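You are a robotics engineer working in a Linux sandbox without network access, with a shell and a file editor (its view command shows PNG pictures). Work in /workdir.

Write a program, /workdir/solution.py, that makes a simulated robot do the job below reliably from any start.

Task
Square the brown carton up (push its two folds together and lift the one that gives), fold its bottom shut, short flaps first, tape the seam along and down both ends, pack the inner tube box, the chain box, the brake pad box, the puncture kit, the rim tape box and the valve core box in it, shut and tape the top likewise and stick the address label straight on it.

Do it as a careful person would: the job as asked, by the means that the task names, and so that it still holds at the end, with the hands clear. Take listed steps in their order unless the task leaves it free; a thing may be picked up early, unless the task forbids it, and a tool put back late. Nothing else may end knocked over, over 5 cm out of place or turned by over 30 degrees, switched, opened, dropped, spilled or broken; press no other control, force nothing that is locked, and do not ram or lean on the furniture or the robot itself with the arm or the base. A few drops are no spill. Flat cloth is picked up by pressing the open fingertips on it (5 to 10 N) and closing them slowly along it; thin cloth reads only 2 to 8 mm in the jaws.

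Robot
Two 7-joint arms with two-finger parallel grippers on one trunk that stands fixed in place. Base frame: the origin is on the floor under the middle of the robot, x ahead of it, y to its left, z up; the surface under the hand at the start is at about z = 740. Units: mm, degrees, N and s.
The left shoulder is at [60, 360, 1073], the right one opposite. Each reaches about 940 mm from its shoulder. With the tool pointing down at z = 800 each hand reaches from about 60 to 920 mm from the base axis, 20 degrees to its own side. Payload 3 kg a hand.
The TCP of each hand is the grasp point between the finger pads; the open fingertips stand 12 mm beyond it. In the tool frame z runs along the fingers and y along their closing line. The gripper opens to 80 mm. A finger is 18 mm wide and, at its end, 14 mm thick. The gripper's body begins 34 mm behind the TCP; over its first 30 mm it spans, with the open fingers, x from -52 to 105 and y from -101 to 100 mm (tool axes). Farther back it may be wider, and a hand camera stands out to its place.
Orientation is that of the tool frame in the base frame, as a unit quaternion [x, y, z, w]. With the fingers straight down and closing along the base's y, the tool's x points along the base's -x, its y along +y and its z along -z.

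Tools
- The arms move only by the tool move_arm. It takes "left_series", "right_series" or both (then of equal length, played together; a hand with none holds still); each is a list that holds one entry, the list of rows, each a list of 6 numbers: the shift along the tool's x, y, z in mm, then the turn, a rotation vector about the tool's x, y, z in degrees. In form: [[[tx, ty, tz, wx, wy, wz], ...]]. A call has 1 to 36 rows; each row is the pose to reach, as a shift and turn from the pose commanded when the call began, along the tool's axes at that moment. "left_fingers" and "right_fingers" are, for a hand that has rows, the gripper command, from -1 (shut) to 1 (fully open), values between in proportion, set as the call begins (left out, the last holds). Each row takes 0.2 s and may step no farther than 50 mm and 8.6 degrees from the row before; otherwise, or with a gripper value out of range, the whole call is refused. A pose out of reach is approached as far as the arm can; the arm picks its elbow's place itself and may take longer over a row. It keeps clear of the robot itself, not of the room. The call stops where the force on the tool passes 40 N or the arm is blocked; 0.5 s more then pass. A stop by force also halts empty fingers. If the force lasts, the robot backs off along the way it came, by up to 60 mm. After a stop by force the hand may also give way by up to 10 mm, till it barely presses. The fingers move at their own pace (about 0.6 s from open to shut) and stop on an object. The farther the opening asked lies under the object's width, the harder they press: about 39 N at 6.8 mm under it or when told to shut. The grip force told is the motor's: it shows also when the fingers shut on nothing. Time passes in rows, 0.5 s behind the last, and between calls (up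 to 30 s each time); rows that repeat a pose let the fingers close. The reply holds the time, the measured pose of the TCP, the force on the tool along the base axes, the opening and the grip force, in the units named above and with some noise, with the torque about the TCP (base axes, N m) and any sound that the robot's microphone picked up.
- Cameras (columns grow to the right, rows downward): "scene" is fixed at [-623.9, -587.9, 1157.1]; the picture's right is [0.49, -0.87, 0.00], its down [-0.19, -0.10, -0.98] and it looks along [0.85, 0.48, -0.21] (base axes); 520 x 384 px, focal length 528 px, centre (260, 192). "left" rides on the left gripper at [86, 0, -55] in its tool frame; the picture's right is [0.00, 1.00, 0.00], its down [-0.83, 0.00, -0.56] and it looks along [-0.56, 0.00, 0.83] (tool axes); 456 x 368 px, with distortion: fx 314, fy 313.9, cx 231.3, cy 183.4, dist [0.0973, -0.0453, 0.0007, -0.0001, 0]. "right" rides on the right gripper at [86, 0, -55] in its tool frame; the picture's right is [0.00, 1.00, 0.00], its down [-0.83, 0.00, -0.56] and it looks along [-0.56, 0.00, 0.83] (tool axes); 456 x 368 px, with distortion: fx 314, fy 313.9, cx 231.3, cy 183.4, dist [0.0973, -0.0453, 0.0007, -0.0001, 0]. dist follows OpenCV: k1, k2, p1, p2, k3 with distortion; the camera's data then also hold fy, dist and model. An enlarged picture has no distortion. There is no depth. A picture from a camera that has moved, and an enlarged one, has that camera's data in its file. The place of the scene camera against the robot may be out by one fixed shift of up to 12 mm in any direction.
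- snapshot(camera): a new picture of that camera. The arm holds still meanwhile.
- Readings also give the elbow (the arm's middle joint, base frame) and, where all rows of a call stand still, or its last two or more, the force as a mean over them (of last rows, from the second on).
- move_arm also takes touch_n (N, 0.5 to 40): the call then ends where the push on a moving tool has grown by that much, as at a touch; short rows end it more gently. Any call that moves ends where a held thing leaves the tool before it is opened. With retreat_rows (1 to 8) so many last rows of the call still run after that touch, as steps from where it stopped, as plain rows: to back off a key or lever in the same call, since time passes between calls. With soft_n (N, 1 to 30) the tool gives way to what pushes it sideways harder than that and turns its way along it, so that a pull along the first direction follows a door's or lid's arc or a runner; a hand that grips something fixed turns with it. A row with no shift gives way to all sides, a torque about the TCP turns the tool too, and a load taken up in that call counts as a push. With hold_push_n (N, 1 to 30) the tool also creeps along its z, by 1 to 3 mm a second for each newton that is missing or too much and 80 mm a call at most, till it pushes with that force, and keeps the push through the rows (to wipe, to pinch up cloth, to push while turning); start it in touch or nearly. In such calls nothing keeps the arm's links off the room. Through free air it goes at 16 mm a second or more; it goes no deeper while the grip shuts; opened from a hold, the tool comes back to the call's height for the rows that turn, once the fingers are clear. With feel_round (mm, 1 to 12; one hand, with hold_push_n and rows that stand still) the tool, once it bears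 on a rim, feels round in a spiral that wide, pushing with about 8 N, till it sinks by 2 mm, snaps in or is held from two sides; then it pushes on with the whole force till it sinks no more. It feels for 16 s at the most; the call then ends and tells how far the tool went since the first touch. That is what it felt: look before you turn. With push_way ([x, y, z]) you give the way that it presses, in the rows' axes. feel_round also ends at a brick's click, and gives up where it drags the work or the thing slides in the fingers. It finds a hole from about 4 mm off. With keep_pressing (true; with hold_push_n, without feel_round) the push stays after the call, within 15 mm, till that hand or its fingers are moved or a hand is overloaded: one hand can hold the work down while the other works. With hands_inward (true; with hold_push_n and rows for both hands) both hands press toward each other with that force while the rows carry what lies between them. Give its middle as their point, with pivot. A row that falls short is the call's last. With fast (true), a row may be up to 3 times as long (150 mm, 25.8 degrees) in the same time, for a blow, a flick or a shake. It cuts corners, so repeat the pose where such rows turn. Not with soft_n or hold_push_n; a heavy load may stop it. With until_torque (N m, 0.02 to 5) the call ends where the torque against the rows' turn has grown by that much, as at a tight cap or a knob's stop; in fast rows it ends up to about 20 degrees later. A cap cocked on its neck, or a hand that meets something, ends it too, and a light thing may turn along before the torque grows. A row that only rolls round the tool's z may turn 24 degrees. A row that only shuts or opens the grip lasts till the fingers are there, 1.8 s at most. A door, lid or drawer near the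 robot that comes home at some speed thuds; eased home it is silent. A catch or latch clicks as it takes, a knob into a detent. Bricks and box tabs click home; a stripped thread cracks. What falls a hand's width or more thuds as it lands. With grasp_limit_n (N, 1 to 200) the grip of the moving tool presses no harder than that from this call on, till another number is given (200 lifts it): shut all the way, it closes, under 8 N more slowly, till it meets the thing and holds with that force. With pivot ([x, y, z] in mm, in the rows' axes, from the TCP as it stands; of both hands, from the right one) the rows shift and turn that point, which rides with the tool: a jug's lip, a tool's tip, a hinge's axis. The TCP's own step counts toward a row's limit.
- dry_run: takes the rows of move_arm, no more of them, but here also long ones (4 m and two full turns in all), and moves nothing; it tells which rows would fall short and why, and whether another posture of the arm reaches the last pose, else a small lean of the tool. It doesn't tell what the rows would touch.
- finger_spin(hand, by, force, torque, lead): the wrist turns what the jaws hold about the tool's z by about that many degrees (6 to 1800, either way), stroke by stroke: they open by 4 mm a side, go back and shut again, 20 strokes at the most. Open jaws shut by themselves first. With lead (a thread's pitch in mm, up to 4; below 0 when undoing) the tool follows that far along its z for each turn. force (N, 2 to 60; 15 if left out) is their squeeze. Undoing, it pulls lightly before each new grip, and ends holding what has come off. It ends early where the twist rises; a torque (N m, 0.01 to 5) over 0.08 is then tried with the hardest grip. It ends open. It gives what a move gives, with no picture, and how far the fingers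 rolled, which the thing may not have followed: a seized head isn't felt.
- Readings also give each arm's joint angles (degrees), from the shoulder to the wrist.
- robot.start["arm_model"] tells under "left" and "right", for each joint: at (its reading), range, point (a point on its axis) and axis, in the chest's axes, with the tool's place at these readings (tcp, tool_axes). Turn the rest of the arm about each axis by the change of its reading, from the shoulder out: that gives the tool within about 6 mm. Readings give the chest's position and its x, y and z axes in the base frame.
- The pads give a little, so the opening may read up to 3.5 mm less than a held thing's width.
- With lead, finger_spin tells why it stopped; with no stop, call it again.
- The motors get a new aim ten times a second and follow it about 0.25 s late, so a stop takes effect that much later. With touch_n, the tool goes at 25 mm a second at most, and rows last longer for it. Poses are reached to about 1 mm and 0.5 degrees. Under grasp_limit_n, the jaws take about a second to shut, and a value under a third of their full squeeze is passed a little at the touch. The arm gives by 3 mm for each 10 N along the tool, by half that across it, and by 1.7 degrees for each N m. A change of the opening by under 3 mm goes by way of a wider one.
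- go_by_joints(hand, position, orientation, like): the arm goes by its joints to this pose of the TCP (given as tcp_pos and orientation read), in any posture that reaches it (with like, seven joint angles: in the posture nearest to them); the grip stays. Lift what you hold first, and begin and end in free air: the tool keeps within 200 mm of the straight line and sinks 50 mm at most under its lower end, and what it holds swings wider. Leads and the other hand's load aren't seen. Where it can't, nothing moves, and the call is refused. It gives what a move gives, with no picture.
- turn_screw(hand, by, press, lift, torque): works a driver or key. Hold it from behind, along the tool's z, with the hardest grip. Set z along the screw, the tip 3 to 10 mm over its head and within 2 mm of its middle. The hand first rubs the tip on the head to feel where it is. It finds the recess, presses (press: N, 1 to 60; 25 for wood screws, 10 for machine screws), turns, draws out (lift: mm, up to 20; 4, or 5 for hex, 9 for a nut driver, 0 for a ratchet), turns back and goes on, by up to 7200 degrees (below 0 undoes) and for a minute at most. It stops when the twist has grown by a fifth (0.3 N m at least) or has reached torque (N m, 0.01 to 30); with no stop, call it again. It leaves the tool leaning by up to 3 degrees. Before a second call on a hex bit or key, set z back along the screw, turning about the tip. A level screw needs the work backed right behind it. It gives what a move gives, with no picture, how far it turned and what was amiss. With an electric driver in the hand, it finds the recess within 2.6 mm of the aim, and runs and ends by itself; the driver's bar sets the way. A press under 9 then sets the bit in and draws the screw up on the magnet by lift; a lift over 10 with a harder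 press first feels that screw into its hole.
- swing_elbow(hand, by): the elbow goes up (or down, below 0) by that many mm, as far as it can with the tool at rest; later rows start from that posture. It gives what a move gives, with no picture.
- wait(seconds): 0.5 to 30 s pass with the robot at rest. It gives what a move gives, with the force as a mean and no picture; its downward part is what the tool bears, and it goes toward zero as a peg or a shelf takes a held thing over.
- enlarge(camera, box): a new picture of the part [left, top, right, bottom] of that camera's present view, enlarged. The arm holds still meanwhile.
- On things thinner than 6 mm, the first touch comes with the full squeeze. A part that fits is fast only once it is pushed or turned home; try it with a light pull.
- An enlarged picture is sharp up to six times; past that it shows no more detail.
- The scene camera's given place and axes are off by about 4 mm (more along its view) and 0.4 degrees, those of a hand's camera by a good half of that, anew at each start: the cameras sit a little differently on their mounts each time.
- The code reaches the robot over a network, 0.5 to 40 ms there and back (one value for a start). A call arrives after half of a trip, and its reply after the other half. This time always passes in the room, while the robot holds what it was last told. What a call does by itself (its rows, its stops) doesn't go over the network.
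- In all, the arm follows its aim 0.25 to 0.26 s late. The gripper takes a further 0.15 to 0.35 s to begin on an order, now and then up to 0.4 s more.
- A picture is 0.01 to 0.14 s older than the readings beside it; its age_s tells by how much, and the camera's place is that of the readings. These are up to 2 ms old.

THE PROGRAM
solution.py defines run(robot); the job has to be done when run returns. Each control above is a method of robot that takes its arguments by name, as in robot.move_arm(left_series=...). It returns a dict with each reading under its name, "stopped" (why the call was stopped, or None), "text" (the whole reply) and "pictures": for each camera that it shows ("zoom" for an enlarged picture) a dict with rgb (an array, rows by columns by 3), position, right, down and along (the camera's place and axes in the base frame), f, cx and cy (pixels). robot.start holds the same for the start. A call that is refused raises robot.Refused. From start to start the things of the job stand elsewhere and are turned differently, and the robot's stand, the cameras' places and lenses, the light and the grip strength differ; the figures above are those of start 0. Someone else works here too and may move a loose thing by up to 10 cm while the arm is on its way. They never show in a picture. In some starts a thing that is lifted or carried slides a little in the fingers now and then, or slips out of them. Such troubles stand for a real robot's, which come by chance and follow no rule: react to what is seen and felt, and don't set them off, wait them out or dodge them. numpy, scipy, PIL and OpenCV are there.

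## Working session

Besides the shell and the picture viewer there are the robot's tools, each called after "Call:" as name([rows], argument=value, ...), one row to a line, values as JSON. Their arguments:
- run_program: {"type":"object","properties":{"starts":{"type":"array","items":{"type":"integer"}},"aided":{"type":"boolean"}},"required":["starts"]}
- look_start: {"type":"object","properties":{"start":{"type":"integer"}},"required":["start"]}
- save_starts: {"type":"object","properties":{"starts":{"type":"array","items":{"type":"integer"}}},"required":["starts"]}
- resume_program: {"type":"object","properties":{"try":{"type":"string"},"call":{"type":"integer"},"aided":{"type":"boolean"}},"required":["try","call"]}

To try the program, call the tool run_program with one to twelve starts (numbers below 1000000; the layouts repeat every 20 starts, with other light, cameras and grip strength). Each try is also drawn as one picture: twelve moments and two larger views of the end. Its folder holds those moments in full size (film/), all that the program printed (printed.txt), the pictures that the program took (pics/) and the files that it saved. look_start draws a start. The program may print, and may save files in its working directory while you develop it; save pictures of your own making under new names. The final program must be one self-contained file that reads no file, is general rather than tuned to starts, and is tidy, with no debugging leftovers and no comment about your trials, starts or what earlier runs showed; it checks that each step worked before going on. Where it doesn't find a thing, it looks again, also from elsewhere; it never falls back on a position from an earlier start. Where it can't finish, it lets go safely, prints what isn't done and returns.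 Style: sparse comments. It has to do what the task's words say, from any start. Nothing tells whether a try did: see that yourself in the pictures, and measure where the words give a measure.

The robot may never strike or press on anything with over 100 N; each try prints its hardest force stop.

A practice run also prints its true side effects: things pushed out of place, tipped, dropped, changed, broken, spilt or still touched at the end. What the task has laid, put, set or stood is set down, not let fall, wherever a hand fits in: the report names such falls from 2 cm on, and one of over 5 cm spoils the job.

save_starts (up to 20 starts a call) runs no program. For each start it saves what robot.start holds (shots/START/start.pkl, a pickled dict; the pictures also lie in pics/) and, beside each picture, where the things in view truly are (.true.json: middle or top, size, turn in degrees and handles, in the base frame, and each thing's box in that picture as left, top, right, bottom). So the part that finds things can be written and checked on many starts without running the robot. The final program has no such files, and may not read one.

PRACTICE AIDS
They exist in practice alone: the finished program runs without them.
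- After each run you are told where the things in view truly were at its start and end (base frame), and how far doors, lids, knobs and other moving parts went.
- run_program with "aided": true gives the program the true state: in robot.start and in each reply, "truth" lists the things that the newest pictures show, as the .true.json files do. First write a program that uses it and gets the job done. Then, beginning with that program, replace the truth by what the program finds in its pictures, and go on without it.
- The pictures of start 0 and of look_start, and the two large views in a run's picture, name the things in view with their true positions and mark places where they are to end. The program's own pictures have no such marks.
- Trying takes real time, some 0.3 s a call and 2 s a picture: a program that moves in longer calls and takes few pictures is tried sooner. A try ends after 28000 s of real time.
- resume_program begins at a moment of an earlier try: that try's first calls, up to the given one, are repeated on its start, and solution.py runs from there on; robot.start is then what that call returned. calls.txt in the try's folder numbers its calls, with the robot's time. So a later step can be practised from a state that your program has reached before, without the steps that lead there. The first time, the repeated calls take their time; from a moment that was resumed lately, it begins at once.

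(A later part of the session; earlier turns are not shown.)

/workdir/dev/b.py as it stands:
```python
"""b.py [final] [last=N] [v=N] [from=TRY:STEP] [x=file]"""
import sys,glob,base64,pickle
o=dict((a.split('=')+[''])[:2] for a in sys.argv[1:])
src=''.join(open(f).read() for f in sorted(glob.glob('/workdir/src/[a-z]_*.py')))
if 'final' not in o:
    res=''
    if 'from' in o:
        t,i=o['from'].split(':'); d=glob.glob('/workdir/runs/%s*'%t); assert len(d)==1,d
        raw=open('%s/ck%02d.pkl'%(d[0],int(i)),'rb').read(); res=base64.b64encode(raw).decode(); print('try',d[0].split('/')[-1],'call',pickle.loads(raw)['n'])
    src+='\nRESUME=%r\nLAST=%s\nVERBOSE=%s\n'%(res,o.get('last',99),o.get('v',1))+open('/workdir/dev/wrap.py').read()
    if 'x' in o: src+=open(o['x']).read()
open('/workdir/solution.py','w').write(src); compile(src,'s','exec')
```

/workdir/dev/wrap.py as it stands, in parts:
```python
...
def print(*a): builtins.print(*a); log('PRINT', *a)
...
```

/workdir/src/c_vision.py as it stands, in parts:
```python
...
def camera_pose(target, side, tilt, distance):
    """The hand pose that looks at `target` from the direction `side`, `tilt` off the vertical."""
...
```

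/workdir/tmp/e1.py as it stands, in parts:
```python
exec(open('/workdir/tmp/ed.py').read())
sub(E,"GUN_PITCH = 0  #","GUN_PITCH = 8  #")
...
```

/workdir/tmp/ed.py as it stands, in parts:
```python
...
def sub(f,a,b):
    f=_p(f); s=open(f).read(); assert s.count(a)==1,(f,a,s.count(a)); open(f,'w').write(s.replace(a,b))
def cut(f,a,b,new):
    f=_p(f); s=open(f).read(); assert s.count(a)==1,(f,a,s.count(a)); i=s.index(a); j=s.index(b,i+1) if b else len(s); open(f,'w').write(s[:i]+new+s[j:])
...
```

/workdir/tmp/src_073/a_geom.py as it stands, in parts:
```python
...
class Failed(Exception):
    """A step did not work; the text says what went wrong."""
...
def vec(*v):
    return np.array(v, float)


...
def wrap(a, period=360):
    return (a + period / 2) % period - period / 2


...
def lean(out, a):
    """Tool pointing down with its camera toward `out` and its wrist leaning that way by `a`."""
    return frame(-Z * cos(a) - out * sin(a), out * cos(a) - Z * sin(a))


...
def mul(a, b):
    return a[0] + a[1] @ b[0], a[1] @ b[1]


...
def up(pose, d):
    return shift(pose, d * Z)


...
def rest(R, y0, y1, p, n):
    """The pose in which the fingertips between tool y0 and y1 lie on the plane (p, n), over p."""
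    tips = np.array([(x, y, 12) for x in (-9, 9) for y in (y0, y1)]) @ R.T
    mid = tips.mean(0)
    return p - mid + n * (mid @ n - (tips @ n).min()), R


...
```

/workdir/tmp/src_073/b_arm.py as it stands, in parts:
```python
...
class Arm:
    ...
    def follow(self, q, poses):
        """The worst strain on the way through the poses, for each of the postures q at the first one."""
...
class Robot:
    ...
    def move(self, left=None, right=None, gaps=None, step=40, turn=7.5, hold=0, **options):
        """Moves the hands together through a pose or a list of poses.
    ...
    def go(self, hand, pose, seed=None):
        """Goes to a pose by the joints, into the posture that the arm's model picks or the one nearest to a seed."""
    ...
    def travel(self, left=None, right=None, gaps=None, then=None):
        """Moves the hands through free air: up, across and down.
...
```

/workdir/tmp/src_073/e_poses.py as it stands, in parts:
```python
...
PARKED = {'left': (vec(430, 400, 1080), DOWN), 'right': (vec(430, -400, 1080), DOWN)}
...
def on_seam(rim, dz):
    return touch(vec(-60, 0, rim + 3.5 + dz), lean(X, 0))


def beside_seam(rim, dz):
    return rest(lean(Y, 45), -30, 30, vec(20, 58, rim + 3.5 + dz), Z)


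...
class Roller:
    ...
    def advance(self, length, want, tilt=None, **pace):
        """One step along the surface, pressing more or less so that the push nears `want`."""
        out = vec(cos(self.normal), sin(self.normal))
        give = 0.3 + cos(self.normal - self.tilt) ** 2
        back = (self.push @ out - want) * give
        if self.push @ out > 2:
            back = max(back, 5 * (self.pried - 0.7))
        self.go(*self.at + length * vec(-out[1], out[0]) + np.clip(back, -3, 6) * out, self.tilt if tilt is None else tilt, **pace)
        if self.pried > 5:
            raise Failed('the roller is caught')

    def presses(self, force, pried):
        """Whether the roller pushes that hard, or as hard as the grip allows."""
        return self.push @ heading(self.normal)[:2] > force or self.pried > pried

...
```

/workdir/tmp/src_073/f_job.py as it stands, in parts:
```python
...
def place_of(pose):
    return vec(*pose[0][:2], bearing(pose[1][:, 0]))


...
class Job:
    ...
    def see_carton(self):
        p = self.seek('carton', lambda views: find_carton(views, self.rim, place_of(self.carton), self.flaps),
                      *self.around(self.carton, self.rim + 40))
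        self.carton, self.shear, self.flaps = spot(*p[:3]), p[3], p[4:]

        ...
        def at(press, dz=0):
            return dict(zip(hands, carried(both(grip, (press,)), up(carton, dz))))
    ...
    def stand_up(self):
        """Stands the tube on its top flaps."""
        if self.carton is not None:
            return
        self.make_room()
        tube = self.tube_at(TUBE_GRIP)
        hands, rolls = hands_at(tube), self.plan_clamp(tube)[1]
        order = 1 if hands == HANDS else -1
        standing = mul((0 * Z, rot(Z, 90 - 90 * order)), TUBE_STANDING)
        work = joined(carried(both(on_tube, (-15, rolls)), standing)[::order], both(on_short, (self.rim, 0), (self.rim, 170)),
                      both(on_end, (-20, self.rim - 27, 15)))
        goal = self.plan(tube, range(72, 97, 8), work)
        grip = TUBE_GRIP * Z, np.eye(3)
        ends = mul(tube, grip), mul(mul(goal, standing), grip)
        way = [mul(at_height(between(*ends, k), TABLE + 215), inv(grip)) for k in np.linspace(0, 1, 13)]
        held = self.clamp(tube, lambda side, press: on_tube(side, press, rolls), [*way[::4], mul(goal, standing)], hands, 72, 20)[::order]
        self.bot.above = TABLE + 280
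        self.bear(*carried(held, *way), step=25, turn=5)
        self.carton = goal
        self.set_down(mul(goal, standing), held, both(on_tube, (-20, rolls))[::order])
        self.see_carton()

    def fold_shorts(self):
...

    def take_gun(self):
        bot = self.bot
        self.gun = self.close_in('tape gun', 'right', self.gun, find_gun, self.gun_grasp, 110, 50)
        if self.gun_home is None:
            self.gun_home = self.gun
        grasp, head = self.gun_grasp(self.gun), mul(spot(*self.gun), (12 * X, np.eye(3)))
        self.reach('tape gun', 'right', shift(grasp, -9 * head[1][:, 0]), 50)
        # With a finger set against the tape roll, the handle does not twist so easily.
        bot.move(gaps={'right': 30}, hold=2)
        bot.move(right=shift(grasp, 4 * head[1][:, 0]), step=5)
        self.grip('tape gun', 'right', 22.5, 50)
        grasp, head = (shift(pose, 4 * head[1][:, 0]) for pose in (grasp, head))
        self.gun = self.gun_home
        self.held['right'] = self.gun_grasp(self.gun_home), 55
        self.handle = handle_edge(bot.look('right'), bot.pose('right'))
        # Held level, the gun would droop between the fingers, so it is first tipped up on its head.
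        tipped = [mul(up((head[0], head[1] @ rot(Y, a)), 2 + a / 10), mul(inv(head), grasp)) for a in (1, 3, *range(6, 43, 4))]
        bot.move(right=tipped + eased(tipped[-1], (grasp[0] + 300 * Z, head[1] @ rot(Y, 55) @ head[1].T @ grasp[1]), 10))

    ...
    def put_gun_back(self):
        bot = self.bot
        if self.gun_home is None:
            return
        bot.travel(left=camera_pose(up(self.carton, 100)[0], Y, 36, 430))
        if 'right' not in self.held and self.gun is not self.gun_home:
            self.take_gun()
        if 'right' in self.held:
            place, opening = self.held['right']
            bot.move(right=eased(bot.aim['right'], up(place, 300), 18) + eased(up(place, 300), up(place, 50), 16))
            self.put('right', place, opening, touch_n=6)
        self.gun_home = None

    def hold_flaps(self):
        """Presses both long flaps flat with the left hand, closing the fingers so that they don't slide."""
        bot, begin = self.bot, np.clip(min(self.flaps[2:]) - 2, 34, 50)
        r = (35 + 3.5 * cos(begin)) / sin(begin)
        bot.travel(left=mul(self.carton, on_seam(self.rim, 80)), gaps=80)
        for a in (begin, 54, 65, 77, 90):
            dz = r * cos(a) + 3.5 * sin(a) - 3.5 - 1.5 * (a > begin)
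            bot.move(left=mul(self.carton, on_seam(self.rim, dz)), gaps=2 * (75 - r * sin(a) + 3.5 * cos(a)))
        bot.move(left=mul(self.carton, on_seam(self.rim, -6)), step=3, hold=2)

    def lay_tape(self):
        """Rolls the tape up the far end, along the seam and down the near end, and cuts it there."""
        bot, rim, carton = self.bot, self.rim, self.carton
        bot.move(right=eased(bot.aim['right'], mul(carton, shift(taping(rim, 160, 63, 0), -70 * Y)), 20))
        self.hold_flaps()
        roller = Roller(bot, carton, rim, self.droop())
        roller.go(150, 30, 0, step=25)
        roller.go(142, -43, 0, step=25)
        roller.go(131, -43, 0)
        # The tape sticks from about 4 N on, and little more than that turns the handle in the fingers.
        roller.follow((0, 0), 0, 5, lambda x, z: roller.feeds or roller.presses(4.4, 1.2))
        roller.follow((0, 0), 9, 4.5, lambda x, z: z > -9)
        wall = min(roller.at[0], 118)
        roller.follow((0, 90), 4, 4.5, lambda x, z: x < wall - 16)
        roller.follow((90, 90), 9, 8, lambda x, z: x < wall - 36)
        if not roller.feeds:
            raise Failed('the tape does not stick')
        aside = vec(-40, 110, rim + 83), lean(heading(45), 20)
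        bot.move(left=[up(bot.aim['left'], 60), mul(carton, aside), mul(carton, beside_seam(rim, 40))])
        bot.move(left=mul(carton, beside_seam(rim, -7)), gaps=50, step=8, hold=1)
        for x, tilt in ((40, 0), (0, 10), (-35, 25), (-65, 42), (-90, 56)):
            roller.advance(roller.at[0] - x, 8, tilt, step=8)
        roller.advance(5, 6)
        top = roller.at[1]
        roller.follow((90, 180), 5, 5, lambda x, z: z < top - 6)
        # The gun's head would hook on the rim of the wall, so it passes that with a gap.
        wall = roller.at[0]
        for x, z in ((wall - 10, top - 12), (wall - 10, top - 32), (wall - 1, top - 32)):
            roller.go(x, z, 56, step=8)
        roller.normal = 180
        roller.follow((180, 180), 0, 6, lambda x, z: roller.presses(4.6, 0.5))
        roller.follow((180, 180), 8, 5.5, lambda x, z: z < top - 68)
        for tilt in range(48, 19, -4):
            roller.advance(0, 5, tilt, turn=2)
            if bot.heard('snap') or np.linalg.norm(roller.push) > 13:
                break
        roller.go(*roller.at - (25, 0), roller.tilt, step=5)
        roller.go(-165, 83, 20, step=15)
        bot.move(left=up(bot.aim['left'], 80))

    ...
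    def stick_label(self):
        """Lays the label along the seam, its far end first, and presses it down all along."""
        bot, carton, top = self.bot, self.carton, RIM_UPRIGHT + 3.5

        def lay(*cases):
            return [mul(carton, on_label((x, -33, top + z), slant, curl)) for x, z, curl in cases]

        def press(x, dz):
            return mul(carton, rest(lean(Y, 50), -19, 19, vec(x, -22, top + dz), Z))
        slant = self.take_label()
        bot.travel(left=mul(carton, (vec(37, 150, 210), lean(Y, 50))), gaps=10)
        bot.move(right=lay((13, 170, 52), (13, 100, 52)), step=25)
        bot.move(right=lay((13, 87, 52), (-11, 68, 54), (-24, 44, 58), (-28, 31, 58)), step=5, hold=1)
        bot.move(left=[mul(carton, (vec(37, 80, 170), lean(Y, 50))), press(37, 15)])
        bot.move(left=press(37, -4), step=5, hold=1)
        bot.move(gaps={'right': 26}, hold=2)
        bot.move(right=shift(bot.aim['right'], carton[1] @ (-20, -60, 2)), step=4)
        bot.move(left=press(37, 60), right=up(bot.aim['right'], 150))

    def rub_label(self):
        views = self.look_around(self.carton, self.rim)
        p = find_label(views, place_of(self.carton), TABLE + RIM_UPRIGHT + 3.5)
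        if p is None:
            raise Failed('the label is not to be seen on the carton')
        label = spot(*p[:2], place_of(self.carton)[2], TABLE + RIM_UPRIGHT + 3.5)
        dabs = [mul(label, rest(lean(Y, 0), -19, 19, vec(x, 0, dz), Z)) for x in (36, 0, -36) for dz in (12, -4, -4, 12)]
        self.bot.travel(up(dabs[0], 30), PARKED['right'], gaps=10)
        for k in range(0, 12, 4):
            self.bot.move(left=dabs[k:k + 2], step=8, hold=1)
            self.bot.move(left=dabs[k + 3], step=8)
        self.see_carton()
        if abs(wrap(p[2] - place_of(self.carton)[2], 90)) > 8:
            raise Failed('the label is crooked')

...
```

```bash
cd /workdir; python3 - <<'E'
exec(open('/workdir/tmp/ed.py').read())
sub(E,"""        back = (self.push @ out - want) * give
        if self.push @ out > 2:
            back = max(back, 5 * (self.pried - 0.7))
""","""        if self.feeds and self.pried > 0.6 and self.normal != 90:
            want = min(want, 4)
        back = (self.push @ out - want) * give
        if self.push @ out > 2:
            back = max(back, 5 * (self.pried - 1.3))
""")
sub(F,"""        roller.go(142, -43, 0, step=25)
        roller.go(131, -43, 0)
""","""        roller.go(142, -38, 0, step=25)
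        roller.go(131, -38, 0)
""")
sub(F,"""        roller.follow((0, 0), 0, 5, lambda x, z: roller.feeds or roller.presses(4.4, 1.2))
        roller.follow((0, 0), 9, 4.5, lambda x, z: z > -9)
        wall = min(roller.at[0], 118)
        roller.follow((0, 90), 4, 4.5, lambda x, z: x < wall - 16)
        roller.follow((90, 90), 9, 8, lambda x, z: x < wall - 36)
        if not roller.feeds:
            raise Failed('the tape does not stick')
""","""        roller.follow((0, 0), 0, 6, lambda x, z: roller.feeds or roller.presses(4.4, 1.1))
        roller.follow((0, 0), 8, 4.5, lambda x, z: z > -9)
        if not roller.feeds:
            raise Failed('the tape does not stick')
        wall = min(roller.at[0], 118)
        roller.follow((0, 90), 4, 4.5, lambda x, z: x < wall - 16)
        roller.follow((90, 90), 9, 8, lambda x, z: x < wall - 36)
""")
sub(F,"roller.follow((180, 180), 8, 5.5, lambda x, z: z < top - 68)","roller.follow((180, 180), 7, 5.5, lambda x, z: z < top - 64)")
sub(F,"bot.move(left=mul(carton, beside_seam(rim, -7)), gaps=50, step=8, hold=1)","bot.move(left=[mul(carton, beside_seam(rim, dz)) for dz in (8, 4, 1, -2, -7)], gaps=50, step=12, hold=1)")
sub(F,"""        for a in (begin, 54, 65, 77, 90):""","""        for a in (begin, 54, 65, 77):""")
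sub(F,"bot.move(left=mul(self.carton, on_seam(self.rim, -6)), step=3, hold=2)","bot.move(left=mul(self.carton, on_seam(self.rim, -6)), gaps=2 * (75 - r), step=3, hold=2)")
sub(F,"bot.move(left=press(37, -4), step=5, hold=1)","bot.move(left=press(37, -4), step=3, hold=1)")
cut(F,"        dabs = [mul(label","        self.see_carton()\n        if abs(wrap(p[2] - place_of(self.carton)[2], 90))","""
        def dab(x, *heights):
            return [mul(label, rest(lean(Y, 0), -19, 19, vec(x, 0, dz), Z)) for dz in heights]
        self.bot.travel(*dab(36, 40), PARKED['right'], gaps=10)
        for x in (36, 0, -36):
            self.bot.move(left=dab(x, 12, 6, 3, 1, -1, -4), step=12, hold=1)
            self.bot.move(left=dab(x, 12), step=8)
""")
sub(F,"""    def take_gun(self):
        bot = self.bot
""","""    def stand_by(self):
        self.bot.travel(left=camera_pose(up(self.carton, 100)[0], Y, 36, 430))

    def take_gun(self):
        bot = self.bot
        self.stand_by()
""")
sub(F,"        bot.travel(left=camera_pose(up(self.carton, 100)[0], Y, 36, 430))\n        if 'right' not in","        self.stand_by()\n        if 'right' not in")
E
cat tmp/ed.py; sed -n '/def rub_label/,/def recover/p' src/f_job.py; ls -t tmp/*.png pics/* | head -40 | tr '\n' ' '; ls runs/00*/pics | grep -i zoom | head
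```

```text
def _p(f): return f if f.startswith('/') else '/workdir/src/'+f
def sub(f,a,b):
    f=_p(f); s=open(f).read(); assert s.count(a)==1,(f,a,s.count(a)); open(f,'w').write(s.replace(a,b))
def cut(f,a,b,new):
    f=_p(f); s=open(f).read(); assert s.count(a)==1,(f,a,s.count(a)); i=s.index(a); j=s.index(b,i+1) if b else len(s); open(f,'w').write(s[:i]+new+s[j:])
F,E,D,C,B,A=['/workdir/src/'+n for n in ('f_job.py','e_poses.py','d_things.py','c_vision.py','b_arm.py','a_geom.py')]
    def rub_label(self):
        views = self.look_around(self.carton, self.rim)
        p = find_label(views, place_of(self.carton), TABLE + RIM_UPRIGHT + 3.5)
        if p is None:
            raise Failed('the label is not to be seen on the carton')
        label = spot(*p[:2], place_of(self.carton)[2], TABLE + RIM_UPRIGHT + 3.5)

        def dab(x, *heights):
            return [mul(label, rest(lean(Y, 0), -19, 19, vec(x, 0, dz), Z)) for dz in heights]
        self.bot.travel(*dab(36, 40), PARKED['right'], gaps=10)
        for x in (36, 0, -36):
            self.bot.move(left=dab(x, 12, 6, 3, 1, -1, -4), step=12, hold=1)
            self.bot.move(left=dab(x, 12), step=8)
        self.see_carton()
        if abs(wrap(p[2] - place_of(self.carton)[2], 90)) > 8:
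            raise Failed('the label is crooked')

    def recover(self, trouble):
tmp/m.png tmp/m053.png tmp/m044.png tmp/m2.png 003_zoom.json
003_zoom.png
009_zoom.json
009_zoom.png
012_zoom.json
012_zoom.png
003_zoom.json
003_zoom.png
004_zoom.json
004_zoom.pngls: cannot access 'pics/*': No such file or directory
```

```bash
cd /workdir; python3 - <<'E'
import cv2,glob,numpy as np
fs=sorted(glob.glob('runs/00*/pics/*zoom.png')); print(fs[:20])
ims=[cv2.resize(cv2.imread(f),(456,368)) for f in fs[:8]]
while len(ims)%4: ims.append(ims[0]*0)
cv2.imwrite('tmp/m.png',np.vstack([np.hstack(ims[i:i+4]) for i in range(0,len(ims),4)]))
E
```

```text
['runs/003_start2/pics/003_zoom.png', 'runs/003_start2/pics/009_zoom.png', 'runs/003_start2/pics/012_zoom.png', 'runs/004_start2/pics/003_zoom.png', 'runs/004_start2/pics/004_zoom.png', 'runs/004_start2/pics/005_zoom.png', 'runs/004_start2/pics/006_zoom.png', 'runs/004_start2/pics/007_zoom.png', 'runs/004_start2/pics/008_zoom.png', 'runs/004_start2/pics/009_zoom.png', 'runs/004_start2/pics/010_zoom.png', 'runs/004_start2/pics/011_zoom.png', 'runs/004_start2/pics/015_zoom.png', 'runs/004_start2/pics/020_zoom.png', 'runs/005_start2/pics/006_zoom.png', 'runs/005_start2/pics/009_zoom.png', 'runs/005_start2/pics/012_zoom.png']
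```

View /workdir/tmp/m.png

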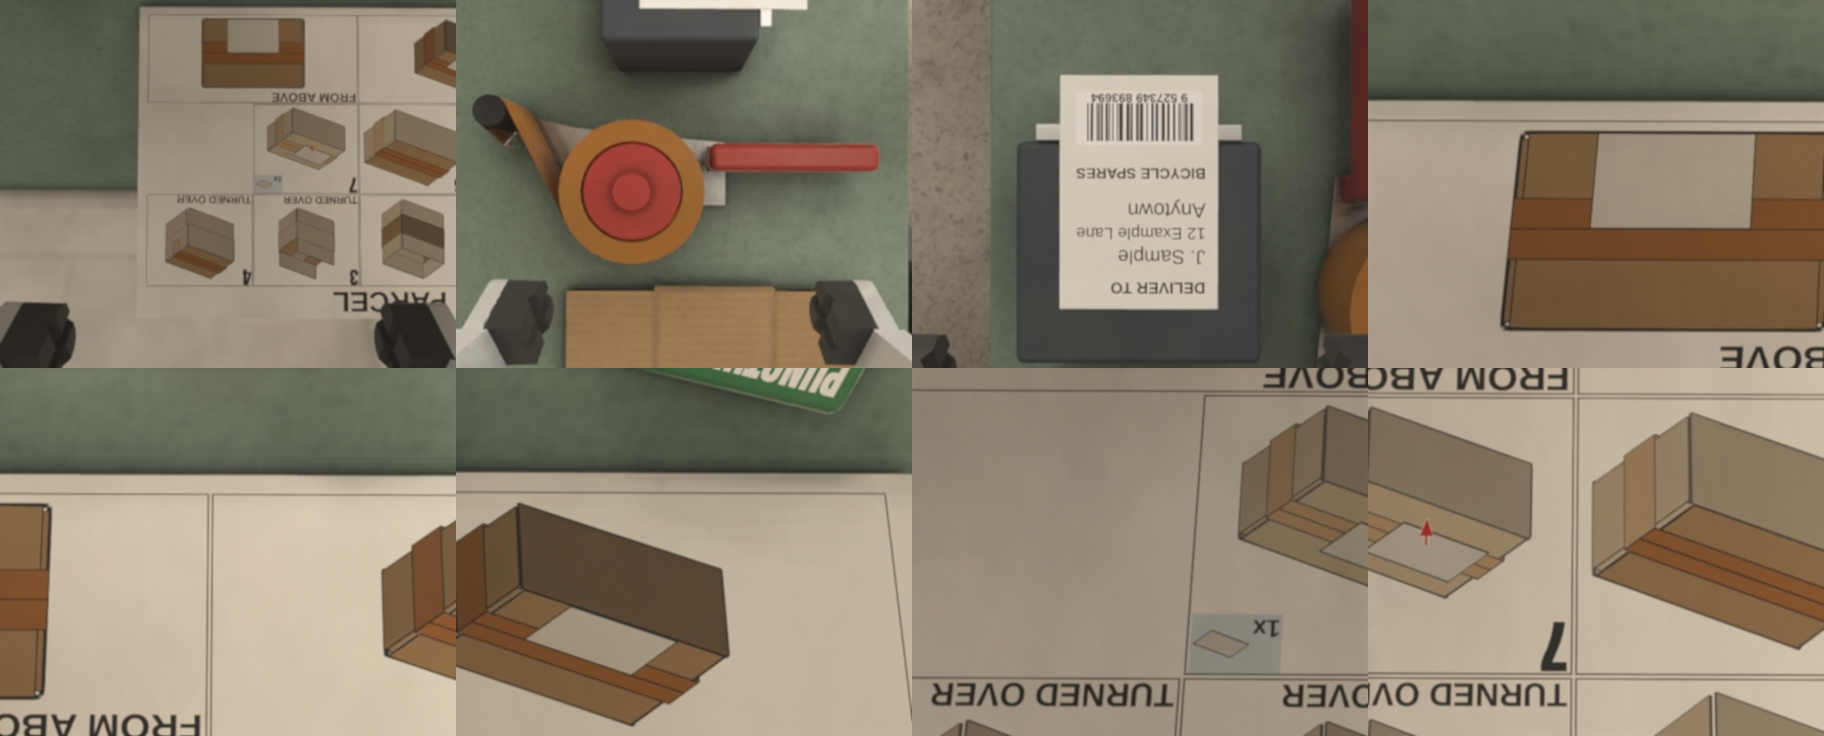

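```bash
cd /workdir; python3 dev/h.py 3 | cut -c1-200; python3 dev/b.py; cp -r src tmp/src_074
```

```text
L3 flat[480 198   3] edge 346 drag[-52 -24  -6]:7(6s) 1[472,71,-3]:1 2[450,132,80]:1 4[494,110,24]:2 7[494,110,78]:0 7[472,66,102]:9 17[494,176,18]:4 rows 2416 51s
    1 lq6 2 square; 1 lroom 3 square; 6 hh 1 tape/lay_ta; 8 llim4 6 splay/travel; 19 hh 1 tape/lay_ta GO 
```

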